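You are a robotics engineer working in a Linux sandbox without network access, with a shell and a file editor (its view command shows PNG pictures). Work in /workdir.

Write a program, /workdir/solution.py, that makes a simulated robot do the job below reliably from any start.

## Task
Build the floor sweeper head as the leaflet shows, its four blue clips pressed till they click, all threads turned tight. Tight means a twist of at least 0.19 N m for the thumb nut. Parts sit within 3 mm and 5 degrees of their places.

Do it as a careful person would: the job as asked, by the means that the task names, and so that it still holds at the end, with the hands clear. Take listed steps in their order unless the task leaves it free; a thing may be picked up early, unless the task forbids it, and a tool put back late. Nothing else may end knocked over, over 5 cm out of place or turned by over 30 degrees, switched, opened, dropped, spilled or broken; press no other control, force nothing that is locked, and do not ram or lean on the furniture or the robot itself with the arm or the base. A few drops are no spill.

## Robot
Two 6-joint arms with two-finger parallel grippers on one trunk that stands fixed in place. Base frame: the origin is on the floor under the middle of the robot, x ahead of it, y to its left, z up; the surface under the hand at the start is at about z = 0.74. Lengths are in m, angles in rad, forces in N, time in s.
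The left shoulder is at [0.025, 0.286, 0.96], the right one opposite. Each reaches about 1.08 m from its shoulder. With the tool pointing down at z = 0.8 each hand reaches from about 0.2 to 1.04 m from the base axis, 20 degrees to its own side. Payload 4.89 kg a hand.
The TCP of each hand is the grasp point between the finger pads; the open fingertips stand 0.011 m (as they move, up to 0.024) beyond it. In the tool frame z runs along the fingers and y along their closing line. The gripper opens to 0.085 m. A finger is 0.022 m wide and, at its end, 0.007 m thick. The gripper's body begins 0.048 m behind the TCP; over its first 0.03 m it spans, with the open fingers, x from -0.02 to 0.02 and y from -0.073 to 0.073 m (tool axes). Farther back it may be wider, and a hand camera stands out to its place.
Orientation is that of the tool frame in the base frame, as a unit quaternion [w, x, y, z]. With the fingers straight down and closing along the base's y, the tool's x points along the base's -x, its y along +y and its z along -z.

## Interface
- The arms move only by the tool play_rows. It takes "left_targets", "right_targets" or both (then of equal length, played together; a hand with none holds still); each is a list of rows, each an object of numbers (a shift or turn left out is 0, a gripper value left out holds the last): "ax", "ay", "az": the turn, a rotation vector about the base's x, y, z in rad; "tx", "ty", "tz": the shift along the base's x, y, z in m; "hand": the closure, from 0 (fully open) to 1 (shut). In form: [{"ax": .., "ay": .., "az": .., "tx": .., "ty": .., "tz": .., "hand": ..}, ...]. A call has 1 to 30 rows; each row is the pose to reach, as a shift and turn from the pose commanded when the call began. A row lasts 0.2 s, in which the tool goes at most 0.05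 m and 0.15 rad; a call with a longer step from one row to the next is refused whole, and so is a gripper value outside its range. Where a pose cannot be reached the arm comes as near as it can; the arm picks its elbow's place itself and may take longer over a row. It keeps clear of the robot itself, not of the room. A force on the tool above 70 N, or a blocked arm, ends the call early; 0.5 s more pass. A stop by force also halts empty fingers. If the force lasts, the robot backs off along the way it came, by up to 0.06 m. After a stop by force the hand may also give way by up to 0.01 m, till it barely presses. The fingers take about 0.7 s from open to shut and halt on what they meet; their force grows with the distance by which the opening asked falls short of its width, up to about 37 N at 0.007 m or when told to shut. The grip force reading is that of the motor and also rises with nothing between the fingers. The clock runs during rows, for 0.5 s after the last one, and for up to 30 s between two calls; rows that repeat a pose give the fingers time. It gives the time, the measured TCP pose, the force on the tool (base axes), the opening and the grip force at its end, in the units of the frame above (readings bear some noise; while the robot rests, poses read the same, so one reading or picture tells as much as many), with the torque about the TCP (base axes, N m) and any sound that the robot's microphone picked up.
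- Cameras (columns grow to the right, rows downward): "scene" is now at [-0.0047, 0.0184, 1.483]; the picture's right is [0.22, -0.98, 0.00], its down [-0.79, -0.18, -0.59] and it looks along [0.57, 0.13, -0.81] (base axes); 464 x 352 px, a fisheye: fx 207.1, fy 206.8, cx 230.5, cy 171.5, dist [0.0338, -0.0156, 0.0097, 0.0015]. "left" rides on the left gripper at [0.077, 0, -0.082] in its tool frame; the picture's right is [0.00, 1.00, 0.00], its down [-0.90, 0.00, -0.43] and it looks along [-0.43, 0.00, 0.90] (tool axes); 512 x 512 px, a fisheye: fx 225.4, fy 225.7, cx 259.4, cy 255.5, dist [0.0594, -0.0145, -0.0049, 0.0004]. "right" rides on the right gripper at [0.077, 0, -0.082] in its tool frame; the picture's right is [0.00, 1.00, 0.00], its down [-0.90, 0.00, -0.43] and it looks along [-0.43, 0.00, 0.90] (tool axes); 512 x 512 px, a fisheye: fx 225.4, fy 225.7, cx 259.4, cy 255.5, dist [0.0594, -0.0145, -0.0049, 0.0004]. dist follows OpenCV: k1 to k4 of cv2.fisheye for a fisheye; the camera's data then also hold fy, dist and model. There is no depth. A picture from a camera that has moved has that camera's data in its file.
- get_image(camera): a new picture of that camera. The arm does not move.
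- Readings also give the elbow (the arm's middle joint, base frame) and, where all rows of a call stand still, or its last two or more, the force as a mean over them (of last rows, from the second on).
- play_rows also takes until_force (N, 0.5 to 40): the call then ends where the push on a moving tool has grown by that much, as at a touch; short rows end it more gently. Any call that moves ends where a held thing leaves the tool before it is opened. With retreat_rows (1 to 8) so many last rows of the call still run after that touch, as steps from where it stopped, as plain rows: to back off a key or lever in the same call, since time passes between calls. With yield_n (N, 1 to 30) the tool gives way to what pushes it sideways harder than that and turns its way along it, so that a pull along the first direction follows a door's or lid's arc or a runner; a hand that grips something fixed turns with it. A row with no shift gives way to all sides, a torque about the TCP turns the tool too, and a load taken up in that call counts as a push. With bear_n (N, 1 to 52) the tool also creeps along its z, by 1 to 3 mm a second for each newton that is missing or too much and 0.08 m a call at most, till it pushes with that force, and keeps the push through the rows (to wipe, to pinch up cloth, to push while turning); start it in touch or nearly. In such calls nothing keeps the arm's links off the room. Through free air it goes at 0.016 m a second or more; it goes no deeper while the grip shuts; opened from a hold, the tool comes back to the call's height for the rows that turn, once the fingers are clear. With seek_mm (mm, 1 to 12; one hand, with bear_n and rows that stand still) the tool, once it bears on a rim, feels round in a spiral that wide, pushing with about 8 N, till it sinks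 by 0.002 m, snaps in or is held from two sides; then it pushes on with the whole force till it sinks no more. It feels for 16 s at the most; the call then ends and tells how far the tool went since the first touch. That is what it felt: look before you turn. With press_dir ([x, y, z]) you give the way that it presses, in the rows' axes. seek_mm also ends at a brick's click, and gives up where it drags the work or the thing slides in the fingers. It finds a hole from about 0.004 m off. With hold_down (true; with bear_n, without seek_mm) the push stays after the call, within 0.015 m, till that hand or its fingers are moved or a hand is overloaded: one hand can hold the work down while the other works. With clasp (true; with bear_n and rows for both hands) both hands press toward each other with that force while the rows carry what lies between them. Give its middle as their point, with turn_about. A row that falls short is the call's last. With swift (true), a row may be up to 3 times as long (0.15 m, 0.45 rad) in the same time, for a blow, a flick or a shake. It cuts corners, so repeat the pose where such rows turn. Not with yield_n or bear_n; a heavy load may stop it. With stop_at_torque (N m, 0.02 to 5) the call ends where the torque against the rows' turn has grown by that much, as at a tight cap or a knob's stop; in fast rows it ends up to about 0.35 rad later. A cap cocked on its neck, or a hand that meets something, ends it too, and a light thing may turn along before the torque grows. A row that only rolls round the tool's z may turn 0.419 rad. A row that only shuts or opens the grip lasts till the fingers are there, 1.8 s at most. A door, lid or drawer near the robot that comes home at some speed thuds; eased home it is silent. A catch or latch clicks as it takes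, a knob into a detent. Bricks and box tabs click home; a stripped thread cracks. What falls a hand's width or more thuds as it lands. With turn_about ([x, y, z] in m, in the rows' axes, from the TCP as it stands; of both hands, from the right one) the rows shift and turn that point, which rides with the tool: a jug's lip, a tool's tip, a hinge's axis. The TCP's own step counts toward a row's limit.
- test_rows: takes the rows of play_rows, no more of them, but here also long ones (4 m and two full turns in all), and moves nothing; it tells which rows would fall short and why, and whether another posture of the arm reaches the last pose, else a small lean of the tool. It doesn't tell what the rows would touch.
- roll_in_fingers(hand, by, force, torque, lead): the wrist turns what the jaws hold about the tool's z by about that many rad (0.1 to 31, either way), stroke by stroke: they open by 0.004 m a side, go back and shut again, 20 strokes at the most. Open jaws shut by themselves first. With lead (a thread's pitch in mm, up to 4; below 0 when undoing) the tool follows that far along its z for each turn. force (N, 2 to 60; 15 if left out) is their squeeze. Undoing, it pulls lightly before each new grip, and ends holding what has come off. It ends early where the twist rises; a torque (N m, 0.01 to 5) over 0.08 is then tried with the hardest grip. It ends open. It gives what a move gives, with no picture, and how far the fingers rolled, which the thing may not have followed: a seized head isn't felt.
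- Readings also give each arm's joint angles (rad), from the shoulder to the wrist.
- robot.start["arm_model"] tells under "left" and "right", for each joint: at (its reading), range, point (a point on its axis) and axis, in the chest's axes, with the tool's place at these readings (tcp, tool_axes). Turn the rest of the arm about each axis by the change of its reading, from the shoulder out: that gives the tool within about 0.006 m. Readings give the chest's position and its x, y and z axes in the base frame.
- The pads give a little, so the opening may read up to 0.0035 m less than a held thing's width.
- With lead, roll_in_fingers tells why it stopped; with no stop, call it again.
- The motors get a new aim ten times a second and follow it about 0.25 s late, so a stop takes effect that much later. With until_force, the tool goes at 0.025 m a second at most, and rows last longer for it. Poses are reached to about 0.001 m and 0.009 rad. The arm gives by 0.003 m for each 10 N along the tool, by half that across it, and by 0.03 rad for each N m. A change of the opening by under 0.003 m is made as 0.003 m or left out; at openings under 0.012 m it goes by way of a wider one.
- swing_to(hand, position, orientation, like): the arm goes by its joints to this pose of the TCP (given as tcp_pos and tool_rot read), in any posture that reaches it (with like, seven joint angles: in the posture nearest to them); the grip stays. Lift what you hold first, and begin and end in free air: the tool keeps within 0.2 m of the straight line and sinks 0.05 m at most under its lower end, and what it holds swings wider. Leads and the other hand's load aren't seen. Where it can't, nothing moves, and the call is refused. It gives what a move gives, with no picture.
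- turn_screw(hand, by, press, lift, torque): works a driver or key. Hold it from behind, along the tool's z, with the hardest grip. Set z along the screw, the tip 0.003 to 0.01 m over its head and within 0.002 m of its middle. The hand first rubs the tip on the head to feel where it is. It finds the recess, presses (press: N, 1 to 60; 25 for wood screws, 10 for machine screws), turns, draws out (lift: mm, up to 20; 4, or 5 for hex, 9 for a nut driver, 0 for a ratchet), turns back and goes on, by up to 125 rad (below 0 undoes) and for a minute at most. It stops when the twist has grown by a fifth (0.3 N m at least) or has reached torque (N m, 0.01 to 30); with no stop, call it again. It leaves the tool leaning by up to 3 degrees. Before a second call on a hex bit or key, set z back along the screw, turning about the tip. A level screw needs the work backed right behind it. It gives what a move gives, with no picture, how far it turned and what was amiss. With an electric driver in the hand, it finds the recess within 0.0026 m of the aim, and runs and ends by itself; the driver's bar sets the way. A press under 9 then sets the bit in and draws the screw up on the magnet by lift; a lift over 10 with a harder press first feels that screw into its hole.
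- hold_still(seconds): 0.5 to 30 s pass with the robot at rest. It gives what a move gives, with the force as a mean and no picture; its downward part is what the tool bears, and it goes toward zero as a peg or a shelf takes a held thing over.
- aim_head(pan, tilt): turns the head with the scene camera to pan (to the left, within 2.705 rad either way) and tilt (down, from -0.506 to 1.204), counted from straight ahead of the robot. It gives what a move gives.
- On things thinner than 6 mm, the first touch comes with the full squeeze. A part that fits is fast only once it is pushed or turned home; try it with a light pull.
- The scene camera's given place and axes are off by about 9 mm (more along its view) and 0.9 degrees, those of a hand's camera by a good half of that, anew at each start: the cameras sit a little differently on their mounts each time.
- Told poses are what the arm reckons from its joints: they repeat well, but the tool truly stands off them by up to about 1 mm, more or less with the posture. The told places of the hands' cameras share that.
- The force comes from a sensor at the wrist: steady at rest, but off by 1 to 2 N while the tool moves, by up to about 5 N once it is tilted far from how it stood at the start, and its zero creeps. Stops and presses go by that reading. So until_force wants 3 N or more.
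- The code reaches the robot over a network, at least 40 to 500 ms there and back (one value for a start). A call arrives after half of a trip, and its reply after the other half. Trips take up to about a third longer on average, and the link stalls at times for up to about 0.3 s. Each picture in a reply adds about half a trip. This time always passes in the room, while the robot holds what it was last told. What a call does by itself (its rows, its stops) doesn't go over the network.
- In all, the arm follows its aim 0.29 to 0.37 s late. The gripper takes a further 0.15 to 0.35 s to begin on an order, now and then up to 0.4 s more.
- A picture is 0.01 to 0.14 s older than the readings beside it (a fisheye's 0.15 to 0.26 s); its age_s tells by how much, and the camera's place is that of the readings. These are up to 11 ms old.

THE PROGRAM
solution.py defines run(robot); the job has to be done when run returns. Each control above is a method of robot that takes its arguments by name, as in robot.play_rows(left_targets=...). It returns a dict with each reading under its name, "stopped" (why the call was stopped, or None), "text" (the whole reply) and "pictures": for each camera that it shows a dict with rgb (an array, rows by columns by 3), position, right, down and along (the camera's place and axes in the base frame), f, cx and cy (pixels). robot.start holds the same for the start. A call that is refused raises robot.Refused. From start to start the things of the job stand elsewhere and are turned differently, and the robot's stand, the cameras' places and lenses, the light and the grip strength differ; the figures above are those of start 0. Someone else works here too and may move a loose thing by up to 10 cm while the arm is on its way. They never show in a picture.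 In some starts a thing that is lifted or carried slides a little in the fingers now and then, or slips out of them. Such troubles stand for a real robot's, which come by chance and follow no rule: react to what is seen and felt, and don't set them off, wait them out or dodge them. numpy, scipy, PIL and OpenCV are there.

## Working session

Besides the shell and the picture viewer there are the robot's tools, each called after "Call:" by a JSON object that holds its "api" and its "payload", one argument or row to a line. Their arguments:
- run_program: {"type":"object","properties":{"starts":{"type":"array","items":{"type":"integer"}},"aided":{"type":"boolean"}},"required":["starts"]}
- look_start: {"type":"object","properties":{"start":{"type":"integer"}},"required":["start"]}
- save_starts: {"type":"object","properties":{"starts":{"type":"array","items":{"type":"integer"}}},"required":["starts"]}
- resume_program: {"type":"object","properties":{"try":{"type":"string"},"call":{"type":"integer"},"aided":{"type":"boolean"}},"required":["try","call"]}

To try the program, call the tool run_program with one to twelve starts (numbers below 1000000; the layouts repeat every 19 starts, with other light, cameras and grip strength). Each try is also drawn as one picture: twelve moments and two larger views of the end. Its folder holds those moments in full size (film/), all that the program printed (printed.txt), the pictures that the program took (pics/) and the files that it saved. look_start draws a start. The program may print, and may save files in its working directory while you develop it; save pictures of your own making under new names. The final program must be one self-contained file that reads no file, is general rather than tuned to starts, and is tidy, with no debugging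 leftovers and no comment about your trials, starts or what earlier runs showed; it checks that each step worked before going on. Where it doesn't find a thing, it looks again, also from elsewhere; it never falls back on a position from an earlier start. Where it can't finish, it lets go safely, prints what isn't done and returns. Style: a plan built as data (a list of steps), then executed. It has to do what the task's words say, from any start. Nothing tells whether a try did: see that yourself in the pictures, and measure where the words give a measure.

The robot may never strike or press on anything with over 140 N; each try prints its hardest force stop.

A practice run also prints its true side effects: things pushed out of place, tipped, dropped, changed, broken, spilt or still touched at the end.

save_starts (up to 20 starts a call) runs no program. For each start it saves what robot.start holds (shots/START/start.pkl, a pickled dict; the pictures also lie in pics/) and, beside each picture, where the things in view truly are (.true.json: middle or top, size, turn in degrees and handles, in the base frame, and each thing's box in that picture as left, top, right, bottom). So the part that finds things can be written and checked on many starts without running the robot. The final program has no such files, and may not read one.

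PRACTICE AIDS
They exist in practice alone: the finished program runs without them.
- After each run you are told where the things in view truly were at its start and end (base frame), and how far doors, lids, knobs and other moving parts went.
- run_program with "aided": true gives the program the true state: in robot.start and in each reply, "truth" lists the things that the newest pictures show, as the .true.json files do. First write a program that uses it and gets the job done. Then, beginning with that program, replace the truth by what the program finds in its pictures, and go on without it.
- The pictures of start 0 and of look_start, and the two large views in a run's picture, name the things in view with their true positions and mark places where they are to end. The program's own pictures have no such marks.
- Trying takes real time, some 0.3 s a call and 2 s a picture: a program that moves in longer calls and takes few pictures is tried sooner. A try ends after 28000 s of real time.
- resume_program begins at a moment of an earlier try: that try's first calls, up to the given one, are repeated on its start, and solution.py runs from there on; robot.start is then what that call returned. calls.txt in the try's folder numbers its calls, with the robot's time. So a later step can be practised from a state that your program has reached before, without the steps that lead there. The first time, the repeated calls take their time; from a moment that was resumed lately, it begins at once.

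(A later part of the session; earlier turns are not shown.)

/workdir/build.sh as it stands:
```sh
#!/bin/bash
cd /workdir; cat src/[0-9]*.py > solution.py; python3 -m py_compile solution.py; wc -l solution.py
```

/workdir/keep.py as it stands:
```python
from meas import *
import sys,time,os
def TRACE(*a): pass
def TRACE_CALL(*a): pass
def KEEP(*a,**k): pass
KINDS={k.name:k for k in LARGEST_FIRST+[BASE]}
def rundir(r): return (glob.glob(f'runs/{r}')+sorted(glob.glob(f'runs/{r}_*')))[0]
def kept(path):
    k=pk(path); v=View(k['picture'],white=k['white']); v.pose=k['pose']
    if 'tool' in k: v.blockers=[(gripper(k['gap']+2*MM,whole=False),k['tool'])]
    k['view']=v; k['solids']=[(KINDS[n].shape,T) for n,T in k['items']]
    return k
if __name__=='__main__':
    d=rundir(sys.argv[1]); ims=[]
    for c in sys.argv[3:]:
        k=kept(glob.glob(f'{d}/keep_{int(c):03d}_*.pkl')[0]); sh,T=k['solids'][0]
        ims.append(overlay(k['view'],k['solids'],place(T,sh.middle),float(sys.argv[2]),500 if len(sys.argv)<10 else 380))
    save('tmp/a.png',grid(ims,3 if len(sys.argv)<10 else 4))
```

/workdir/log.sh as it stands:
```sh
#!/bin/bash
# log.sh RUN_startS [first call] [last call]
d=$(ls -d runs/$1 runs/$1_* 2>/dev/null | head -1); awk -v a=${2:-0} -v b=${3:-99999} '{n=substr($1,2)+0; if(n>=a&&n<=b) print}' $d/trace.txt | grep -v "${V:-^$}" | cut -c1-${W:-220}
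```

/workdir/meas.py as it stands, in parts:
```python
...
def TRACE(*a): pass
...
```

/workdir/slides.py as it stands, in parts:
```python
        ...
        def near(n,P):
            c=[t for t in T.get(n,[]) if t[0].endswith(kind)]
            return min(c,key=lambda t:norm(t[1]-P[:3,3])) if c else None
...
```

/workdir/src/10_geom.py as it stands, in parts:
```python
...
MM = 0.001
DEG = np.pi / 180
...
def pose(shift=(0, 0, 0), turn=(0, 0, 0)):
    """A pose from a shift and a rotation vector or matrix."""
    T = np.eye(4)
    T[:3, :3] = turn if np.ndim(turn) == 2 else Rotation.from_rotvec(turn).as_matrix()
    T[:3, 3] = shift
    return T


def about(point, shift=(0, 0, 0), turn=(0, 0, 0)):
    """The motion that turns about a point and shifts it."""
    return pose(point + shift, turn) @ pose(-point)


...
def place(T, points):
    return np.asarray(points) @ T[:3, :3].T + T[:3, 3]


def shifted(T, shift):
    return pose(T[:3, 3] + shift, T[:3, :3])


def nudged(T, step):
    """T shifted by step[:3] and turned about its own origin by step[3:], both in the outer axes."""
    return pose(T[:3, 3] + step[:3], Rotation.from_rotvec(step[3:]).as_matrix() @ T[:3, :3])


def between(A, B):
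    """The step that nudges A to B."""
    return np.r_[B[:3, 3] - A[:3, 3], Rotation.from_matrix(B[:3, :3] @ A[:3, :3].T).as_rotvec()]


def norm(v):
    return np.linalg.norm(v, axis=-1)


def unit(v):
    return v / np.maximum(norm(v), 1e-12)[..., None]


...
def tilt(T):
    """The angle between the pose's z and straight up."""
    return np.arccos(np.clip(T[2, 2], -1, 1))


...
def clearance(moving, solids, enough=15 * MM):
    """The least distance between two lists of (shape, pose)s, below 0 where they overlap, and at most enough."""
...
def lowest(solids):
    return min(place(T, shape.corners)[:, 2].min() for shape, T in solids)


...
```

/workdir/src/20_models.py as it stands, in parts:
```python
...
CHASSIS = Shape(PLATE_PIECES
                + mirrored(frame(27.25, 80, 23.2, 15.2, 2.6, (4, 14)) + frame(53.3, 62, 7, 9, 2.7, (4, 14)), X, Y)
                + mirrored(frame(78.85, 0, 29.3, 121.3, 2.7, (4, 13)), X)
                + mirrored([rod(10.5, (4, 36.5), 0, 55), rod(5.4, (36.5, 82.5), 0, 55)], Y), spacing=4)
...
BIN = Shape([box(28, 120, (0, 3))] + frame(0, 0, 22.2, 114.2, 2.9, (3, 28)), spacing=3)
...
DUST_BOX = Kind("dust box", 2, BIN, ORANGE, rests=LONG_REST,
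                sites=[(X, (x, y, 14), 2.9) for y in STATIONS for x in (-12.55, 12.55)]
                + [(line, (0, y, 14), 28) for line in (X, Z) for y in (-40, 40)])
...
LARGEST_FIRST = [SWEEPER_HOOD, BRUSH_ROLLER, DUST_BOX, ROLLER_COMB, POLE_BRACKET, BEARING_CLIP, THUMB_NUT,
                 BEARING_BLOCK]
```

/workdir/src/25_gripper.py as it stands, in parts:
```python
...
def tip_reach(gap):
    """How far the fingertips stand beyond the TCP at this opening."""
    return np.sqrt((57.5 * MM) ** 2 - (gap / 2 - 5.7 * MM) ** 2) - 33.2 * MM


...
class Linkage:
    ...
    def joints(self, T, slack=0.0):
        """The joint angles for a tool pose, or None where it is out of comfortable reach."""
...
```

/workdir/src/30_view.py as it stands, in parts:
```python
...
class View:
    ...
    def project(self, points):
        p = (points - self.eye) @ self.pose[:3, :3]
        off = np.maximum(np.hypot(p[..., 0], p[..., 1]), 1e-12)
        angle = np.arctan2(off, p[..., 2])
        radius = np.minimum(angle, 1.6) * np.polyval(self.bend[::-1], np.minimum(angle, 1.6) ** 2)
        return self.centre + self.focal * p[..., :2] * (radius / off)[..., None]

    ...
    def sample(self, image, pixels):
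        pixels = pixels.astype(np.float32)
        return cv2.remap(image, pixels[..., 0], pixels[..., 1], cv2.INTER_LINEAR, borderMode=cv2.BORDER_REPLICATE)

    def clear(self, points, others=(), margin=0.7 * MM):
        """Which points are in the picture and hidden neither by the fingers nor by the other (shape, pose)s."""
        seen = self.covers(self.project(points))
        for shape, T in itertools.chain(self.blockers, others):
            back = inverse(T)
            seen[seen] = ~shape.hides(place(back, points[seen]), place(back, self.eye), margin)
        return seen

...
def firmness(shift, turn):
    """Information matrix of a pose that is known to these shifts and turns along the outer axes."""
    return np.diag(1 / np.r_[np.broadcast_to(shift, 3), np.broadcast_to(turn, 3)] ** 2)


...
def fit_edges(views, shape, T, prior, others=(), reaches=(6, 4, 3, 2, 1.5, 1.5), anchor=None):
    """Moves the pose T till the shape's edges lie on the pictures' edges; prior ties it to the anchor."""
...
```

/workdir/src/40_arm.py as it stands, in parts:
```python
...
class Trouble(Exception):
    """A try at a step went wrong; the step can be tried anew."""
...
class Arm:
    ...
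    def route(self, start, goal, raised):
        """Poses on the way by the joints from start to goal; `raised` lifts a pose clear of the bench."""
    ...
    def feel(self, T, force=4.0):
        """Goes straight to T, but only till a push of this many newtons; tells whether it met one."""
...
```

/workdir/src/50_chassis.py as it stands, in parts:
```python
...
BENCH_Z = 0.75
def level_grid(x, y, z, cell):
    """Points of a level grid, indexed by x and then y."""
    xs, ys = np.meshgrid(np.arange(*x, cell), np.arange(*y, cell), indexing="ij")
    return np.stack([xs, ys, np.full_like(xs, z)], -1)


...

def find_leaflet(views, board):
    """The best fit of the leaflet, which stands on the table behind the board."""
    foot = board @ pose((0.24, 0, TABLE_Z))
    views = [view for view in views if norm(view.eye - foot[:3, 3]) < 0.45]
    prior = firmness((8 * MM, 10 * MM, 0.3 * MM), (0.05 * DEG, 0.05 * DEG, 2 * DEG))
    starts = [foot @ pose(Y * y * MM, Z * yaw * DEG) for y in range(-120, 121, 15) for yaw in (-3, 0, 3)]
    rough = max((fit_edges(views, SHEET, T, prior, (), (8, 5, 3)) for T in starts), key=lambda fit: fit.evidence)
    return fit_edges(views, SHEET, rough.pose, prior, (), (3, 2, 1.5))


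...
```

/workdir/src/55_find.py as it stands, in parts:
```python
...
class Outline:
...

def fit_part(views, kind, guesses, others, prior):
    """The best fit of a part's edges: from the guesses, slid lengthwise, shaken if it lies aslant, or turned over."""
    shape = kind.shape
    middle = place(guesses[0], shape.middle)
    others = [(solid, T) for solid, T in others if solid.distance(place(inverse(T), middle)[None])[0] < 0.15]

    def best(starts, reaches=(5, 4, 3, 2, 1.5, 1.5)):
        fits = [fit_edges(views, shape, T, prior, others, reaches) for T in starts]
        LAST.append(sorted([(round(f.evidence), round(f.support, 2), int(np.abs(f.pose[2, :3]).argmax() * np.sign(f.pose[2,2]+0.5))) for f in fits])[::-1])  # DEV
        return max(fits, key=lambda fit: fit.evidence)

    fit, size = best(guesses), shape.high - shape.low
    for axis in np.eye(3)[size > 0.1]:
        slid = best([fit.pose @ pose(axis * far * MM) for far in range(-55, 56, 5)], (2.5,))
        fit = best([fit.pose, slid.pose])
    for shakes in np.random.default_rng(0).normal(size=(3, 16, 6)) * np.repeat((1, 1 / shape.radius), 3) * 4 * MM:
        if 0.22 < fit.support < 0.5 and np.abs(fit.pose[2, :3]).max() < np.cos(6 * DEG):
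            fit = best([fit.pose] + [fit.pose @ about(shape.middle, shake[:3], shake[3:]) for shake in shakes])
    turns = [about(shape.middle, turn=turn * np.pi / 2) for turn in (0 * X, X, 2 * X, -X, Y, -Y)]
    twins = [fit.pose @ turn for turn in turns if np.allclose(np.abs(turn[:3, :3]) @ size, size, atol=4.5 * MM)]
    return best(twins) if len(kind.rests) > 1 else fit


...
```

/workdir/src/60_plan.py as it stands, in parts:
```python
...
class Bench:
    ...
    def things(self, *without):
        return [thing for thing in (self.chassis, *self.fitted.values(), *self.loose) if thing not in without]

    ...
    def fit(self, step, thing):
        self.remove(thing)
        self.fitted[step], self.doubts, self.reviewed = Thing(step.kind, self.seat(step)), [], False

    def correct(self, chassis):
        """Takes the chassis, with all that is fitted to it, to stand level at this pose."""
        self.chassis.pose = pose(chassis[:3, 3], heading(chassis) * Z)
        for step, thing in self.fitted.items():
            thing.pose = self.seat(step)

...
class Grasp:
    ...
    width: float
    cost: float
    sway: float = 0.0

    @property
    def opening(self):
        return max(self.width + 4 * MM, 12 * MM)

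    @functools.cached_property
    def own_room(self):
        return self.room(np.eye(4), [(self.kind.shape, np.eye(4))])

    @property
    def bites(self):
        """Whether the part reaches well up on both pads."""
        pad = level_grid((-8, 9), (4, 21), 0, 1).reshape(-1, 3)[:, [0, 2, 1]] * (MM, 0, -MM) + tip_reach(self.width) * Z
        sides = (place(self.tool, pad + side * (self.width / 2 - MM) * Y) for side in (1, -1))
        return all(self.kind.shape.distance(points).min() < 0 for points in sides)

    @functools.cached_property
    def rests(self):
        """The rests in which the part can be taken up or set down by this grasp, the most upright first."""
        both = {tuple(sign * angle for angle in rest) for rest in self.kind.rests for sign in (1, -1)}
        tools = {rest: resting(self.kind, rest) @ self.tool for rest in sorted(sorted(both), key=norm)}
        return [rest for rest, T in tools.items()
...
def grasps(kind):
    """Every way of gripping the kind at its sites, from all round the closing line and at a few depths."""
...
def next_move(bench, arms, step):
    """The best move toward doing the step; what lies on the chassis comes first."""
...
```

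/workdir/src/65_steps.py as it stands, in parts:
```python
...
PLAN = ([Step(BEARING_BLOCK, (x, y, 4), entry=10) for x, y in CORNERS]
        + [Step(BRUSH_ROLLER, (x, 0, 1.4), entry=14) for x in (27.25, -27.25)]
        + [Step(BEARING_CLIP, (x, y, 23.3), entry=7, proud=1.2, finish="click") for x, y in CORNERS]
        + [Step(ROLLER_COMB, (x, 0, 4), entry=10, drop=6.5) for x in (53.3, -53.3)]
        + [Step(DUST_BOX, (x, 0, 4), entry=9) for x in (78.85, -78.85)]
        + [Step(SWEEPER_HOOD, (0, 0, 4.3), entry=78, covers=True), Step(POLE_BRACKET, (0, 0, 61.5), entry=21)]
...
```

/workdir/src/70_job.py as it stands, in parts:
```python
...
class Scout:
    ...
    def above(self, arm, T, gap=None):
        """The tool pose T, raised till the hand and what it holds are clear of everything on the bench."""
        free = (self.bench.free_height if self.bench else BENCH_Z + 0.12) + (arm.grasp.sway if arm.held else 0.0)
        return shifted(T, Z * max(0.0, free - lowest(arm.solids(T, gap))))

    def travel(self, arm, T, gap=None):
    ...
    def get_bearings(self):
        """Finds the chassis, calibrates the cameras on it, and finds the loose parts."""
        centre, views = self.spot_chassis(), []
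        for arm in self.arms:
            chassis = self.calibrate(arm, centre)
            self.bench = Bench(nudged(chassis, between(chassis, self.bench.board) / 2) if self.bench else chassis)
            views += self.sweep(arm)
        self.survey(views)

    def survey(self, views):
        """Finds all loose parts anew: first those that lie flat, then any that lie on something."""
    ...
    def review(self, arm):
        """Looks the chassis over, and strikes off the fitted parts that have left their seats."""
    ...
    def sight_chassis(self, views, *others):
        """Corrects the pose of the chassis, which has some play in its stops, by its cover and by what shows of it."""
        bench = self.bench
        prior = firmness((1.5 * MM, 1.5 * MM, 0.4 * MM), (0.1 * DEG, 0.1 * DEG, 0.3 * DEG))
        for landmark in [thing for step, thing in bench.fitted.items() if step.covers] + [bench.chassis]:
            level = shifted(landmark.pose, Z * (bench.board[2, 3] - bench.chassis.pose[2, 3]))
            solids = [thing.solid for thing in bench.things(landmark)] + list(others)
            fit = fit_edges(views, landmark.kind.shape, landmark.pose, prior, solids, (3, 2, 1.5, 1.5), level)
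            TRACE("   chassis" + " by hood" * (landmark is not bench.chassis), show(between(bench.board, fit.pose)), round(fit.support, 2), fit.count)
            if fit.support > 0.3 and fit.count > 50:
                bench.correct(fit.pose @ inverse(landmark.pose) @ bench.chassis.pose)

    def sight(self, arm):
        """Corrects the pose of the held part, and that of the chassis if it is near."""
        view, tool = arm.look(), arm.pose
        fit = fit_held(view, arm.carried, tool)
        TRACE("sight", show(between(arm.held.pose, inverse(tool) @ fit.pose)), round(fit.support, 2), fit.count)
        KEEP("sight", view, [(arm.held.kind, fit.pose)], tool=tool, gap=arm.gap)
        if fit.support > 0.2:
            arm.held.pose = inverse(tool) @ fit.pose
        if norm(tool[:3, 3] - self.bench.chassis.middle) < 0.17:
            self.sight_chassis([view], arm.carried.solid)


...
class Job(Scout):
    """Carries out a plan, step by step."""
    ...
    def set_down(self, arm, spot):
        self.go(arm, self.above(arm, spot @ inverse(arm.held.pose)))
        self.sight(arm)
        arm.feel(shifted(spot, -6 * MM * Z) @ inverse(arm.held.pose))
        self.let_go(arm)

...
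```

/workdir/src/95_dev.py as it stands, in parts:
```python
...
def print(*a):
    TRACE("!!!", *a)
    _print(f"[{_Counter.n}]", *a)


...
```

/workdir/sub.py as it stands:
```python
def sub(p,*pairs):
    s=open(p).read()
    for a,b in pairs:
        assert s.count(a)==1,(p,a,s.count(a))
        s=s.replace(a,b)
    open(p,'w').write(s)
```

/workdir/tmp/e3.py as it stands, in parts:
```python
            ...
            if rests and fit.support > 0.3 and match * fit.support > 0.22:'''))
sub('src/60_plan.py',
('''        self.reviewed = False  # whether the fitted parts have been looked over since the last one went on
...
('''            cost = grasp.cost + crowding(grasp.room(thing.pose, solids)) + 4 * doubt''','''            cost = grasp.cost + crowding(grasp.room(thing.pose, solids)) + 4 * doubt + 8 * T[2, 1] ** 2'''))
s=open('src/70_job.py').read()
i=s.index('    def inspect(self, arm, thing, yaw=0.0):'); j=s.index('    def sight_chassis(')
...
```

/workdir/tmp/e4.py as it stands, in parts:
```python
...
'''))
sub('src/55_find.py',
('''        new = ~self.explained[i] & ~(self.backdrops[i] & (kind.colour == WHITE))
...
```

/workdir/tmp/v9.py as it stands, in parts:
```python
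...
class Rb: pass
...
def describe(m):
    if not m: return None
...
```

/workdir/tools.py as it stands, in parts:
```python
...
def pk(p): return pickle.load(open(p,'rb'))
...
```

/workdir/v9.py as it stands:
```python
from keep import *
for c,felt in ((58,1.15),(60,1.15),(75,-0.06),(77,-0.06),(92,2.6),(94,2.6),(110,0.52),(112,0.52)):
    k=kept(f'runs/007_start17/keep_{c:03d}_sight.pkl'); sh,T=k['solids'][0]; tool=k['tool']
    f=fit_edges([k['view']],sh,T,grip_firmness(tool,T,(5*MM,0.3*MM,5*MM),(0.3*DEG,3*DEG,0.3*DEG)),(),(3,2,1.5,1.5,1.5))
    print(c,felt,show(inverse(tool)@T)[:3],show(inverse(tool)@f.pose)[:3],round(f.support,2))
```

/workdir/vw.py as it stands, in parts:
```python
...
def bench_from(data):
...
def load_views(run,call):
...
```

```bash
cd /workdir && cat > tmp/boxseam.py <<'E'
import sys; sys.path.insert(0,'/workdir')
from vw import *
out=pk('tmp/boxes.pkl'); sel=[o for o in out if o[3]>20]+[o for o in out if o[3]<=20][::4]
us=np.arange(-14,14.1,0.25); ys=np.linspace(-50,50,41)
for run,c,T,tl,yaw in sel:
    V,b,k=load_views(run,c); line=f'{run[4:]} {c} true {tl:3d}'
    for q in range(4):
        P=T@about(BIN.middle,turn=Y*q*np.pi/2)
        pts=place(P,np.array([[(u,y,28) for y in ys] for u in us])*MM)
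        for i,v in enumerate(V):
            ang=np.arccos(unit(v.eye-pts[56,20])@P[:3,2])/DEG
            if ang<62 and v.clear(pts[56]).mean()>0.6:
                L=np.median(np.log(v.sample(v.rgb,v.project(pts))[...,0]+1),1)
                groove=np.minimum(L[:-12],L[12:])-L[6:-6]; u=us[6:-6]
                g=[groove[np.abs(u-s*11)<1.1].max() for s in (-1,1)]
                dark=L[np.abs(np.abs(us)-12.5)<0.8].max()-L[np.abs(us)<9].mean()
                line+=f' |{tilt(P)/DEG:4.0f} a{ang:2.0f} g{100*g[0]:4.1f} {100*g[1]:4.1f} d{100*dark:3.0f}'
    print(line,flush=True)
E
./py tmp/boxseam.py
```

```text
start52 347 true  90 |   1 a32 g 8.8 -0.4 d -1 |   1 a20 g 5.6 -0.2 d  1
start52 386 true  90 |   1 a25 g10.3 -0.4 d  5 |   1 a26 g19.9  0.2 d  1
start52 428 true  90 |   1 a25 g 9.3 -1.0 d  2 |   1 a27 g13.5 -0.1 d  0
start52 454 true  90 |   2 a24 g-0.9  8.1 d  2 |   2 a26 g-0.1 14.0 d -0
start65 439 true 163 |  73 a48 g-6.4  1.4 d  3 |  17 a38 g 0.7 -0.3 d  1 |  17 a48 g 0.0 -1.2 d  1
start65 443 true 163 |  73 a50 g-7.3  4.4 d -1 |  17 a48 g-1.4 -0.9 d 12 |  17 a35 g 0.3 -0.2 d  5
start65 505 true 180 |   1 a23 g-0.0 -1.0 d  1 |   1 a25 g 0.0 -0.3 d  0
start65 528 true 180 |   0 a24 g-0.5 -0.8 d  8 |   0 a24 g 0.1 -0.5 d -1
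start66 373 true  90 |   0 a14 g 2.8 -0.2 d  1 |   0 a22 g 3.7 -0.8 d  1
start66 403 true  90 |   1 a24 g 6.0 -0.5 d  1 |   1 a25 g 7.5 -0.5 d  0
start66 426 true 169 |  95 a60 g-5.6 -2.4 d 37 |  95 a62 g-5.9 -2.5 d 26 |   9 a48 g-1.5 -2.9 d -3 |   9 a35 g-1.2 -1.6 d -2
start66 430 true 169 |  10 a21 g-0.3 -0.5 d  0 |  10 a18 g-0.2 -0.6 d  3
start66 492 true 180 |   2 a24 g-1.0 -0.5 d -1 |   2 a26 g-0.4 -0.3 d  1
start66 514 true 180 |   3 a23 g 0.0 -0.9 d  2 |   3 a27 g 0.1 -0.2 d  1
start66 537 true  92 |   4 a20 g-0.5  5.1 d -0 |   4 a23 g-1.4  4.1 d -2
start66 542 true  92 |   2 a28 g 6.4 -0.6 d -0 |   2 a25 g 6.4 -1.0 d -2
start68 379 true  90 |  92 a53 g-4.9  1.0 d  2 |  92 a53 g-4.1  0.6 d 10 |   2 a41 g-2.7 -2.4 d -4 |   2 a44 g-2.8 -3.4 d -4
start68 407 true  90 |   0 a24 g 1.6  0.2 d -0 |   0 a25 g10.5 -0.4 d  1
start68 448 true  90 |   2 a23 g 0.3 -1.7 d -2 |   2 a 4 g 3.3 -1.2 d -2
start68 456 true  90 |   1 a22 g 0.6 -0.5 d  0 |   1 a23 g 5.5 -0.6 d -2
start68 481 true  90 |   1 a24 g 2.2 -0.9 d  1 |   1 a 8 g 7.8  0.8 d -1
start68 485 true  90 |   1 a24 g 2.4 -0.1 d -1 |   1 a25 g 9.8 -0.3 d -0
start68 544 true  90 |   2 a23 g 0.6 -0.3 d 10 |   2 a26 g 6.0 -0.8 d  7
start68 568 true  90 |   1 a23 g 1.6 -0.3 d  9 |   1 a25 g 6.7 -0.2 d  1
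start70 371 true  35 |  35 a60 g-7.1 -2.2 d 22 |  55 a45 g-5.5  0.0 d  4 |  55 a22 g-2.0 -0.1 d  4
start70 375 true  35 |  35 a45 g-10.0 -8.5 d 48 |  55 a32 g-0.4  0.7 d -1
start70 386 true  40 |  44 a56 g 1.9 -4.5 d 30 |  46 a49 g-6.3  0.2 d -2 |  46 a24 g 6.8  0.0 d  1
start70 391 true  40 |  40 a51 g37.1 -4.4 d 28 |  50 a26 g 0.4 -0.4 d -2 |  50 a59 g-7.1  0.4 d -1
start70 396 true  40 |  44 a21 g 1.4 -1.4 d  2 |  44 a55 g-4.7 -1.5 d -4 |  46 a54 g27.3 -6.3 d 33
start71 328 true  90 |   0 a23 g-0.8  7.0 d  3 |   0 a30 g-1.1  4.6 d  2
start71 359 true  90 |   0 a26 g 9.7 -1.0 d  1 |   0 a26 g16.3 -0.1 d  0
start71 367 true  90 |   0 a26 g 8.6 -0.9 d  1 |   0 a26 g16.1 -0.0 d  1
start71 409 true  90 |   1 a25 g 9.4 -0.6 d  3 |   1 a26 g13.6 -0.1 d  1
start71 417 true  90 |   0 a26 g 8.0  0.1 d  0 |   0 a26 g11.0  0.2 d  1
start71 459 true  90 |   1 a25 g 9.6 -0.7 d  2 |   1 a26 g17.8 -0.0 d  2
start71 467 true  90 |   0 a26 g10.1 -0.6 d  0 |   0 a26 g13.4 -0.8 d  2
start71 509 true  90 |   1 a25 g 9.1 -0.7 d  2 |   1 a27 g15.9 -0.0 d  1
start71 517 true  90 |   0 a26 g 7.9 -0.8 d  0 |   0 a26 g13.2  0.3 d  2
start38 434 true   0 |   1 a23 g-2.6 -2.7 d 49 |   1 a24 g-14.6 -5.4 d 43
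start41 284 true  10 |  10 a34 g-4.3 -7.6 d 43 |  10 a36 g-2.3 -3.3 d 47
start43 304 true   0 |   0 a26 g-6.4 -6.6 d 51 |   0 a26 g-14.0 -18.9 d 51
start48 287 true   0 |   1 a25 g-6.9 -10.9 d 46 |   1 a26 g-6.1 -28.0 d 44
start41 323 true  10 |  10 a34 g-3.9 -6.9 d 45 |  10 a35 g-2.3 -4.2 d 48
start52 335 true   0 |   0 a26 g 1.0 -2.6 d 40 |   0 a26 g-27.0 -3.8 d 50
start64 367 true   0 |   1 a25 g-5.1 -8.7 d 42 |   1 a27 g-5.2 -14.3 d 31
start64 416 true   0 |   0 a32 g-5.4 -2.3 d 37 |   0 a27 g-7.4 -5.4 d 48
start66 129 true   0 |   2 a24 g-11.3 -4.6 d 44 |   2 a27 g-20.0 -0.4 d 28
start68 388 true   0 |   1 a24 g-6.3 -4.9 d 37 |   1 a25 g-19.7 -2.8 d 28
start70 322 true   0 |   1 a23 g-11.2 -2.7 d 51 |   1 a25 g-10.3 -0.7 d 42
start70 441 true   0 |   1 a26 g-5.4 -3.3 d 54 |   1 a25 g 9.5  9.3 d 25
start71 337 true   0 |   2 a25 g-5.4 -7.6 d 32 |   2 a26 g-27.3 -0.2 d 30
```

```bash
cd /workdir && cat > tmp/e1.py <<'E'
import sys; sys.path.insert(0,'/workdir')
from sub import sub
sub('src/55_find.py',
('''def fit_part(views, kind, guesses, others, prior):
''','''def opening_clue(views, T):
    """How strongly the upper faces of a dust box speak for the pose T: its opening is dark within the rim, a wall
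    has a seam along the floor, and the floor is plain."""
    grid, clue = level_grid((-14, 14.1), (-50, 50), 28, 0.25)[:, ::10] * MM, 0.0
    across = grid[:, 0, 0] / MM
    for quarter, view in itertools.product((-1, 0, 1, 2), views):
        face = T @ about(BIN.middle, turn=Y * quarter * np.pi / 2)
        points = place(face, grid)
        facing = unit(view.eye - points.mean((0, 1))) @ face[:3, 2]
        if min(face[2, 2], facing) > 0.47 and view.clear(points.mean(0)).mean() > 0.6:
            light = np.median(np.log(view.sample(view.rgb, view.project(points))[..., 0] + 1), 1)
            dark = light[np.abs(np.abs(across) - 12.5) < 0.8].max() - light[np.abs(across) < 9].mean()
            dips = np.minimum(light[:-12], light[12:]) - light[6:-6]
            seam = dips[np.abs(across[6:-6] - 11 * np.sign(quarter)) < 1.1].max()
            clue = max(clue, {0: 100.0 * (dark > 0.2), 2: face[2, 2]}.get(quarter, seam / 0.025))
    return clue


def fit_part(views, kind, guesses, others, prior):
'''),
('''    return best(twins) if len(kind.rests) > 1 else fit
''','''    if kind is DUST_BOX:
        fits = sorted((best([T]) for T in twins), key=lambda fit: -fit.evidence)
        close = fits[:1] + [fit for fit in fits[1:] if fit.evidence > 0.7 * fits[0].evidence]
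        return max(close, key=lambda fit: opening_clue(views, fit.pose))
    return best(twins) if len(kind.rests) > 1 else fit
'''))
E
python3 tmp/e1.py && ./build.sh && cat > tmp/boxtest.py <<'E'
import sys; sys.path.insert(0,'/workdir')
from vw import *
out=pk('tmp/boxes.pkl'); sel=[o for o in out if o[3]>20]+[o for o in out if o[3]<=20][::2]
sel=sel[int(sys.argv[1])::2]
for run,c,T,tl,yaw in sel:
    V,b,k=load_views(run,c); mid=place(T,BIN.middle)
    others=[t.solid for t in b.things() if norm(t.middle-mid)>0.02]
    f=fit_part(V,DUST_BOX,[T],others,firmness(3*MM,4*DEG))
    cl=[opening_clue(V,f.pose@about(BIN.middle,turn=Y*q*np.pi/2)) for q in range(4)]
    print(run,c,'true',tl,'ok ' if abs(tilt(f.pose)/DEG-tl)<7 else 'BAD',round(tilt(f.pose)/DEG),'flipped'*bool(f.pose[:3,2]@T[:3,2]<-0.5),round(f.support,2),np.round(cl,1),flush=True)
E
cat meas.py | head -12; (./py tmp/boxtest.py 0 > tmp/o0.txt &  ./py tmp/boxtest.py 1 > tmp/o1.txt; wait); sort tmp/o0.txt tmp/o1.txt
```

```text
2136 solution.py
import glob
for _f in sorted(glob.glob('/workdir/src/[1-8]*.py')): exec(compile(open(_f).read(),_f,'exec'))
from tools import pk, save, grid
np.set_printoptions(suppress=True,linewidth=200,legacy="1.25")
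import pickle
def overlay(view,items,target,w,n=500,gamma=0.7,others=()):
    d=unit(np.asarray(target)-view.eye)
    u=np.cross(d,Z)
    if norm(u)<0.25: u=-view.pose[:3,0]+d*(view.pose[:3,0]@d)
    u=unit(u);v=np.cross(d,u);D=norm(np.asarray(target)-view.eye)
    a=(np.arange(n)-n/2)*w/n;A,B=np.meshgrid(a,a)
    uv=view.project(np.asarray(target)+A[...,None]*u+B[...,None]*v).astype(np.float32)
013_start38 434 true 0 ok  1  0.65 [100.   0.   1.   0.]
013_start40 301 true 0 ok  1  0.6 [100.   0.   1.   0.]
013_start41 284 true 10 ok  10  0.69 [100.   0.   1.   0.]
013_start42 339 true 0 ok  0  0.64 [100.    0.8   1.    0. ]
013_start43 304 true 0 ok  1  0.64 [100.   0.   1.   0.]
013_start45 287 true 0 ok  0  0.6 [100.   0.   1.   0.]
013_start48 287 true 0 ok  1  0.58 [100.   0.   1.   0.]
014_start38 462 true 0 ok  1  0.63 [100.   0.   1.   0.]
014_start41 323 true 10 ok  10  0.69 [100.   0.   1.   0.]
014_start44 388 true 0 ok  0  0.62 [100.    1.3   1.    0. ]
014_start52 335 true 0 ok  0  0.64 [100.    0.2   1.    0. ]
014_start52 347 true 90 ok  89  0.71 [3.6 1.  0.  0. ]
014_start52 386 true 90 ok  89  0.67 [8. 1. 0. 0.]
014_start52 428 true 90 ok  89  0.69 [5.4 1.  0.  0. ]
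014_start52 454 true 90 ok  88  0.65 [5.4 0.  0.  1. ]
014_start53 434 true 0 ok  1  0.59 [100.   0.   1.   0.]
016_start64 367 true 0 ok  1  0.61 [100.   0.   1.   0.]
016_start64 386 true 0 ok  1  0.62 [100.   0.   1.   0.]
016_start64 416 true 0 ok  1  0.65 [100.   0.   1.   0.]
016_start65 409 true 0 ok  1  0.58 [100.   0.   1.   0.]
016_start65 439 true 163 ok  163  0.69 [1.  0.  0.  0.2]
016_start65 443 true 163 ok  163  0.63 [1.  0.  0.  0.1]
016_start65 505 true 180 ok  179  0.64 [1. 0. 0. 0.]
016_start65 528 true 180 ok  179  0.65 [1. 0. 0. 0.]
016_start66 129 true 0 ok  2  0.58 [100.    0.    1.    0.1]
016_start66 373 true 90 ok  89  0.59 [1.1 1.  0.  0. ]
016_start66 382 true 0 ok  2  0.56 [100.   0.   1.   0.]
016_start66 403 true 90 ok  89  0.67 [2.9 1.  0.  0. ]
016_start66 426 true 169 ok  170  0.71 [1. 0. 0. 0.]
016_start66 430 true 169 ok  170  0.74 [1. 0. 0. 0.]
016_start66 492 true 180 ok  178  0.61 [1. 0. 0. 0.]
016_start66 514 true 180 ok  177  0.63 [1.  0.  0.  0.1]
016_start66 537 true 92 ok  92 flipped 0.69 [2.2 1.  0.  0. ]
016_start66 542 true 92 ok  90  0.68 [2.8 1.  0.  0. ]
016_start68 379 true 90 BAD 178  0.74 [1. 0. 0. 0.]
016_start68 388 true 0 ok  1  0.57 [100.   0.   1.   0.]
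016_start68 407 true 90 ok  91  0.59 [4.2 1.  0.1 0. ]
016_start68 437 true 0 ok  1  0.62 [100.    1.6   1.    2.7]
016_start68 448 true 90 ok  88  0.72 [1.4 1.  0.  0. ]
016_start68 456 true 90 ok  91  0.63 [2.2 1.  0.  0. ]
016_start68 481 true 90 ok  91  0.55 [3.1 1.  0.2 0. ]
016_start68 485 true 90 ok  91  0.57 [3.5 1.  0.1 0. ]
016_start68 544 true 90 ok  92  0.63 [2.5 1.  0.  0. ]
016_start68 568 true 90 ok  91  0.59 [2.7 1.  0.  0. ]
016_start70 322 true 0 ok  1  0.66 [100.   0.   1.   0.]
016_start70 361 true 0 ok  1  0.54 [100.   0.   1.   0.]
016_start70 371 true 35 ok  35  0.54 [100.    0.6   0.8   0. ]
016_start70 375 true 35 ok  35  0.48 [100.    0.6   0.8   0. ]
016_start70 386 true 40 ok  43  0.48 [100.    0.7   0.7   0. ]
016_start70 391 true 40 ok  40  0.51 [100.   14.7   0.8   0. ]
016_start70 396 true 40 ok  46  0.46 [100.   10.8   0.7   0. ]
016_start70 441 true 0 ok  1  0.73 [100.    3.8   1.    3.5]
016_start70 503 true 0 ok  0  0.64 [100.   0.   1.   0.]
016_start71 328 true 90 ok  89 flipped 0.68 [2.9 1.  0.  0. ]
016_start71 337 true 0 ok  2  0.54 [100.   0.   1.   0.]
016_start71 359 true 90 ok  88  0.66 [6.7 1.  0.  0. ]
016_start71 367 true 90 ok  89  0.71 [6.1 1.  0.  0. ]
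016_start71 409 true 90 ok  89  0.66 [5.3 1.  0.  0. ]
016_start71 417 true 90 ok  89  0.74 [4.6 1.  0.  0. ]
016_start71 459 true 90 ok  89  0.71 [7.1 1.  0.  0. ]
016_start71 467 true 90 ok  89  0.72 [5.5 1.  0.  0. ]
016_start71 509 true 90 ok  88  0.69 [6.3 1.  0.  0. ]
016_start71 517 true 90 ok  89  0.7 [5.1 1.  0.  0. ]
```

```bash
cd /workdir && cat > tmp/chas.py <<'E'
import sys; sys.path.insert(0,'/workdir')
from vw import *
cases=[(os.path.basename(os.path.dirname(f)),int(re.search(r'views_(\d+)',f).group(1))) for f in sorted(glob.glob('runs/016_*/views_*review.pkl'))] if (re:=__import__('re')) else 0
cases=[c for c in cases if c[0]=='016_start70' and c[1]>350]+[c for c in cases if c[0]!='016_start70'][::3]+[('016_start68',int(re.search(r'views_(\d+)',sorted(glob.glob('runs/016_start68/views_5*survey.pkl'))[0]).group(1)))]
for run,c in cases:
    V,b,k=load_views(run,c)
    if len(V)>2: V=V[8:10]
    b.correct(b.chassis.pose)
    solids=[t.solid for t in b.things(b.chassis)]; T=b.chassis.pose
    prior = firmness((1.5 * MM, 1.5 * MM, 0.4 * MM), (0.1 * DEG, 0.1 * DEG, 0.3 * DEG))
    wide = firmness((5 * MM, 5 * MM, 2 * MM), (0.5 * DEG, 0.5 * DEG, 3 * DEG))
    f=fit_edges(V,CHASSIS,T,prior,solids,(3,2,1.5,1.5)); t0=time.time()
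    fs=[fit_edges(V,CHASSIS,nudged(T,np.array([x*MM,y*MM,0,0,0,a*DEG])),wide,solids,(6,4,3,2,1.5,1.5)) for x in (-5,0,5) for y in (-5,0,5) for a in (-3,0,3)]
    fs.sort(key=lambda f:-f.support)
    d=[fs[0]]+[g for g in fs if norm(between(g.pose,fs[0].pose)[:3])>2*MM][:1]
    sh=lambda f: np.round(between(b.board,f.pose)*np.repeat((1000,57.3),3),1)
    print(run,c,len(b.fitted),'narrow',round(f.support,2),sh(f)[[0,1,2,5]],'wide',*[(round(g.support,2),sh(g)[[0,1,2,5]].tolist()) for g in d],sum(norm(between(g.pose,fs[0].pose)[:3])<1*MM for g in fs),round(time.time()-t0,1),flush=True)
E
./py tmp/chas.py
```

```text
016_start70 356 13 narrow 0.5 [-0.5 -0.1  0.7 -0.2] wide (0.5, [-0.5, -0.1, 0.7, -0.2]) (0.37, [-0.3, -3.7, 1.4, -0.4]) 5 5.7
016_start70 410 13 narrow 0.18 [-0.6 -1.   0.4  0.1] wide (0.37, [5.0, -0.9, -0.1, 0.1]) (0.27, [4.9, 1.9, -0.4, 0.0]) 6 5.9
016_start70 436 14 narrow 0.2 [-0.1 -1.   0.3 -0.1] wide (0.34, [3.2, -1.1, 0.6, 0.0]) (0.26, [3.1, 1.3, 1.2, 0.1]) 5 5.9
016_start70 463 14 narrow 0.25 [ 0.7 -0.4  0.2  0.1] wide (0.38, [3.5, -0.4, 0.4, -0.1]) (0.29, [5.9, 3.4, -3.1, 0.0]) 4 6.0
016_start70 522 14 narrow 0.41 [ 3.  -0.7  0.3 -0.2] wide (0.41, [3.0, -0.7, 0.2, -0.2]) (0.27, [3.1, -3.0, 1.5, -0.3]) 5 7.0
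016_start70 541 14 narrow 0.35 [ 3.6 -0.8  0.  -0.2] wide (0.36, [3.6, -0.8, 0.0, -0.2]) (0.22, [4.8, -2.9, 0.7, 1.1]) 10 6.4
016_start70 628 16 narrow 0.41 [ 2.6 -0.7  0.1 -0.4] wide (0.41, [2.7, -0.7, 0.2, -0.3]) (0.34, [2.3, -2.9, -1.8, 2.3]) 1 5.9
016_start70 647 16 narrow 0.44 [ 2.3 -0.3  0.1 -0.3] wide (0.45, [2.2, -0.5, 0.6, -0.2]) (0.35, [-1.0, 0.4, -0.4, -0.6]) 2 6.6
016_start64 99 1 narrow 0.54 [0.6 0.  0.2 0. ] wide (0.54, [0.6, 0.0, 0.2, 0.0]) (0.41, [0.6, -2.2, -0.4, 0.1]) 12 7.3
016_start64 420 13 narrow 0.46 [0.  0.9 0.3 0.1] wide (0.46, [-0.0, 1.0, 0.2, 0.1]) (0.32, [3.0, 1.0, 0.2, 0.1]) 6 7.8
016_start64 633 16 narrow 0.47 [-1.1  1.1 -0.1  0.2] wide (0.48, [-1.0, 1.0, -0.4, 0.1]) (0.39, [-5.2, -1.7, 0.5, 0.5]) 1 5.8
016_start65 183 3 narrow 0.48 [-0.2  0.2  0.1  0. ] wide (0.48, [-0.2, 0.2, 0.2, 0.0]) (0.36, [-0.1, -1.8, -0.5, 0.1]) 11 7.1
016_start65 710 16 narrow 0.36 [-0.4  0.6 -0.1  0.1] wide (0.44, [-1.5, 1.1, 0.4, -0.2]) (0.35, [-4.0, 0.2, -2.1, -1.3]) 1 5.9
016_start66 377 12 narrow 0.42 [0.6 0.7 0.2 0.1] wide (0.42, [0.6, 0.7, 0.1, 0.1]) (0.31, [0.7, -2.2, -0.2, 0.2]) 5 6.3
016_start66 592 14 narrow 0.33 [ 0.5  0.5 -0.   0. ] wide (0.35, [0.5, 0.6, -0.1, 0.1]) (0.24, [0.5, -2.3, -1.1, -0.1]) 7 7.2
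016_start68 109 2 narrow 0.52 [ 0.1 -0.6 -0.2  0. ] wide (0.52, [0.1, -0.6, -0.2, 0.0]) (0.41, [0.0, 2.3, -0.3, 0.0]) 6 9.6
016_start68 452 13 narrow 0.43 [ 1.2 -0.   0.1 -0. ] wide (0.44, [1.2, 0.1, 0.2, -0.1]) (0.32, [1.2, -3.3, 1.0, -0.1]) 6 6.5
016_start68 539 13 narrow 0.16 [ 1.3  0.6  0.1 -0. ] wide (0.34, [-5.6, 6.2, 2.9, 4.2]) (0.23, [-0.4, 6.8, 0.8, 3.9]) 1 7.1
```

```bash
cd /workdir && cat > tmp/e2.py <<'E'
import sys; sys.path.insert(0,'/workdir')
from sub import sub
sub('src/50_chassis.py',
('''def find_leaflet(views, board):''','''def fit_shifted(views, shape, T, others):
    """The best fit of the chassis, or of its cover, that may have been pushed up to about a centimetre from T."""
    prior = firmness((5 * MM, 5 * MM, 2 * MM), (0.5 * DEG, 0.5 * DEG, 3 * DEG))
    steps = itertools.product((-5 * MM, 0, 5 * MM), (-5 * MM, 0, 5 * MM), [0], [0], [0], (-3 * DEG, 0, 3 * DEG))
    return max((fit_edges(views, shape, nudged(T, np.array(step)), prior, others) for step in steps),
               key=lambda fit: fit.support)


def find_leaflet(views, board):'''))
sub('src/60_plan.py',
('''    @functools.cached_property
    def own_room(self):''','''    @functools.cached_property
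    def droop(self):
        """How far under the TCP the part may hang, if it is pinched or held off its middle and so can swing."""
        shape, tip = self.kind.shape, place(self.tool, tip_reach(self.width) * Z)
        swings = self.sway or norm((tip - shape.middle)[:2]) > 14 * MM
        return norm(shape.corners - tip).max() + tip_reach(self.width) if swings else 0.0

    @functools.cached_property
    def own_room(self):'''))
sub('src/70_job.py',
('''        free = (self.bench.free_height if self.bench else BENCH_Z + 0.12) + (arm.grasp.sway if arm.held else 0.0)
        return shifted(T, Z * max(0.0, free - lowest(arm.solids(T, gap))))
''','''        free = self.bench.free_height if self.bench else BENCH_Z + 0.12
        bottom = min(lowest(arm.solids(T, gap)), T[2, 3] - (arm.grasp.droop if arm.held else 0.0))
        return shifted(T, Z * max(0.0, free - bottom))
'''),
('''        self.survey(views)
        seated =''','''        self.sight_chassis(near)
        self.survey(views)
        seated ='''),
('''            TRACE("   chassis" + " by hood"''','''            if fit.support < 0.3 and len(views) > 1:
                TRACE("   chassis narrow", round(fit.support, 2))
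                fit = fit_shifted(views, landmark.kind.shape, landmark.pose, solids)
            TRACE("   chassis" + " by hood"'''),
('''    def sight(self, arm):
        """Corrects the pose of the held part, and that of the chassis if it is near."""
''','''    def sight(self, arm, exacting=True):
        """Corrects the pose of the held part, and that of the chassis if it is near."""
'''),
('''        if fit.support > 0.2:
            arm.held.pose''','''        if exacting and arm.grasp.droop and fit.support < 0.25:
            raise Trouble(f"the {arm.held.kind.name} has swung round in the fingers")
        if fit.support > 0.2:
            arm.held.pose'''),
('''        self.sight(arm)
        arm.feel(shifted(spot, -6''','''        self.sight(arm, exacting=False)
        arm.feel(shifted(spot, -6'''))
E
python3 tmp/e2.py && ./build.sh && cat > tmp/t_droop.py <<'E'
import sys; sys.path.insert(0,'/workdir')
from vw import *
for K in LARGEST_FIRST:
    print(K.name, sorted({(round(float(place(g.tool,tip_reach(g.width)*Z)[1])*1000/4)*4, round(g.droop*100)) for g in grasps(K) if g.cost<2}))
E
./py tmp/t_droop.py; cat t_plan.py | head -40
```

```text
2158 solution.py
hood [(-20, 18), (-20, 19), (-16, 18), (-16, 19), (-12, 0), (-4, 0), (0, 0), (4, 0), (12, 0), (16, 18), (16, 19), (20, 18), (20, 19)]
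brush roller [(-84, 19), (-80, 19), (-56, 16), (-56, 17), (-52, 16), (-36, 14), (-32, 14), (-28, 14), (-20, 13), (-16, 12), (-16, 13), (-12, 0), (-4, 0), (0, 0), (4, 0), (12, 0), (16, 12), (16, 13), (20, 13), (28, 14), (32, 14), (36, 14), (52, 16), (56, 16), (56, 17), (80, 19), (84, 19)]
dust box [(-44, 13), (-40, 12), (-40, 13), (-36, 12), (-32, 12), (-28, 12), (-20, 11), (-16, 10), (-16, 11), (-12, 10), (-4, 0), (0, 0), (4, 0), (12, 10), (16, 10), (16, 11), (20, 11), (28, 12), (32, 12), (36, 12), (40, 12), (40, 13), (44, 13)]
roller comb [(-64, 15), (-60, 15), (-56, 15), (-36, 13), (-32, 12), (-32, 13), (-28, 12), (-20, 11), (-16, 11), (-12, 0), (-4, 0), (0, 0), (4, 0), (12, 0), (16, 11), (20, 11), (28, 12), (32, 12), (32, 13), (36, 13), (56, 15), (60, 15), (64, 15)]
pole bracket [(-52, 15), (-48, 14), (-48, 15), (-20, 11), (-16, 11), (-12, 0), (-4, 0), (0, 0), (4, 0), (12, 0), (16, 11), (20, 11), (48, 14), (48, 15), (52, 15)]
bearing clip [(-4, 0), (0, 0), (4, 0)]
thumb nut [(-4, 0), (0, 0), (4, 0)]
bearing block [(-4, 0), (0, 0), (4, 0)]
from t_find import *
class FakeRobot: pass
def fake_arms(s):
    r=FakeRobot(); r.start=tools.load(s); rd=dict(r.start)
    l,rr=arms=[Arm(r,rd,n) for n in ('left','right')]; l.partner,rr.partner=rr,l
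    return arms
kinds={k.name:k for k in LARGEST_FIRST}
def bench_of(s):
    d=pk(f'tmp/sv{s}.pkl'); b=Bench(d['C']); b.leaflet=(STAND,pk(f'tmp/leaf{s}.pkl')); b.loose=[Thing(kinds[n],T) for n,T in pk(f'tmp/things{s}.pkl')]; return b
def simulate(b,arms,first=0):
    out=[]
    for step in PLAN[first:]:
        for k in range(8):
            t=time.time(); m=next_move(b,arms,step); t=time.time()-t
            if not m: out.append(f"{step.kind.name} NONE {t:.0f}s"); break
            th=m.thing
            s=f"{th.kind.name.split()[-1]} {m.arm.name[0]} {m.cost:.1f} w{m.grasp.width*1000:.0f} g{m.grasp.cost:.1f} r{m.grasp.room(th.pose,b.solids(th))*1000:.1f}"
            if slant(th.pose@m.grasp.tool)>0.1: s+=f" sl{slant(th.pose@m.grasp.tool)/DEG:.0f}"
            if t>1.5: s+=f" {t:.0f}s"
            if m.place is not None:
                out.append(s+f" ASIDE tilt {tilt(th.pose)/DEG:.0f}->{tilt(m.place)/DEG:.0f} sl{slant(m.place@m.grasp.tool)/DEG:.0f} {(m.place[:2,3]-b.board[:2,3]).round(2)}"); th.pose=m.place; continue
            if m.second: s+=f" HANDOVER tilt {tilt(th.pose)/DEG:.0f} w{m.second.width*1000:.0f} g{m.second.cost:.1f} slants {slant(m.meeting@m.grasp.tool)/DEG:.0f} {slant(m.meeting@m.second.tool)/DEG:.0f}"
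            out.append(s); b.loose.remove(th); b.fitted[step]=Thing(step.kind,b.seat(step,m.yaw)); break
    return out
if __name__=='__main__':
  for s in map(int,sys.argv[1:]):
    b=bench_of(s); arms=fake_arms(s); t0=time.time()
    out=simulate(b,arms)
    print(s,round(time.time()-t0,1),' | '.join(out),flush=True)
```

```bash
cd /workdir && cat > tmp/noway.py <<'E'
import sys; sys.path.insert(0,'/workdir'); sys.path.insert(0,'/workdir/tmp')
from v9 import *
st=pk(rundir('016_start70')+'/state_391.pkl'); r=Rb(); r.start=st['start']
j=Job(r); j.arms[0].readings.update(st['readings'])
for a,(a.mount,a.white,a.aim) in zip(j.arms,st['arms']): pass
j.bench=b=bench_from(st['bench']); b.inspected=j.arms[st['inspected'][0]],b.loose[st['inspected'][1]]
step=PLAN[13]; m=next_move(b,j.arms,step); print(describe(m)) if 'show' in globals() else None
arm=m.arm; T=m.thing.pose@m.grasp.tool; up=unit(Z-T[2,1]*T[:3,1]); near=shifted(T,35*MM*up); G=j.above(arm,near,0.015)
print(T.round(3),G[:3,3],arm.aim[:3,3])
for P in (T,shifted(T,0.1*Z),G,j.above(arm,G),arm.aim): print(arm.linkage.joints(P),arm.linkage.joints(P,slack=np.inf))
obst=arm.partner.solids(arm.partner.pose)+[b.leaflet]
leg=arm.route(arm.aim,G,functools.partial(j.above,arm))
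print(leg and [round(clearance(arm.solids(P),obst)*1000) for P in leg])
E
./py tmp/noway.py
```

```text
Traceback (most recent call last):
  File "/workdir/tmp/noway.py", line 6, in <module>
    j.bench=b=bench_from(st['bench']); b.inspected=j.arms[st['inspected'][0]],b.loose[st['inspected'][1]]
                                                          ~~~~~~~~~~~~~~~^^^
TypeError: 'NoneType' object is not subscriptable
```

```bash
cd /workdir && V="   chassis\|colour\|measure\|TRUTH" W=150 ./log.sh 016_start70 385 392; sed -i "s/b.inspected=j.arms.*/b.inspected=j.arms[1],next(t for t in b.loose if t.kind is DUST_BOX)/" tmp/noway.py; ./py tmp/noway.py
```

```text
[386] look for dust box at 615.3 101.6 750.0 found ('623.7 97.2 796.0', 44, (0.67, 0.48, [(143, 0.48, 2), (135, 0.62, 0), (135, 0.62, -2)]))
[386] == step 13 dust box move 8, t 1001.5, cpu 190
[391] inspect dust box moved -0.8 0.2 1.3 tilt 40 (0.73, 0.51, [(170, 0.51, 2), (149, 0.67, 0), (148, 0.67, -2)])
[391] == step 13 dust box move 9, t 1037.0, cpu 209
[391] move right dust box cost 4.2 grasp 0.0029 0.6000000000000001 40 at 614.0 97.3 786.5 -0.2 39.8 -0.3   
[391] !!! dust box at x -78.85, y 0 mm on the chassis: there is no free way for the right hand.
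[391] == step 13 dust box move 11, t 1037.0, cpu 209
right dust box cost 4.8 width 2.9 gcost 0.6 at [-12.55 -32.    11.5 ] slant 40 aside False snatch False hand False
[[ 0.004  0.769 -0.639  0.627]
 [ 1.    -0.006 -0.002  0.065]
 [-0.005 -0.639 -0.769  0.822]
 [ 0.     0.     0.     1.   ]] [0.64936877 0.06528122 0.87475406] [0.62376821 0.09697368 0.85725788]
[0.4379396  1.17290026 0.54227582 1.0690173  1.29768725 1.92249833] [0.4379396  1.17290026 0.54227582 1.0690173  1.29768725 1.92249833]
[0.4379396  1.15979793 0.31279985 0.82643901 1.29768725 1.92249833] [0.4379396  1.15979793 0.31279985 0.82643901 1.29768725 1.92249833]
None [0.42695367 1.29989319 0.14994734 0.80125838 1.30431281 1.91340627]
None [0.42695367 1.35726462 0.         0.70868247 1.30431281 1.91340627]
[ 0.5661066   0.77463481  1.22892042  2.00355523  1.57079633 -1.00599507] [ 0.5661066   0.77463481  1.22892042  2.00355523  1.57079633 -1.00599507]
None
```

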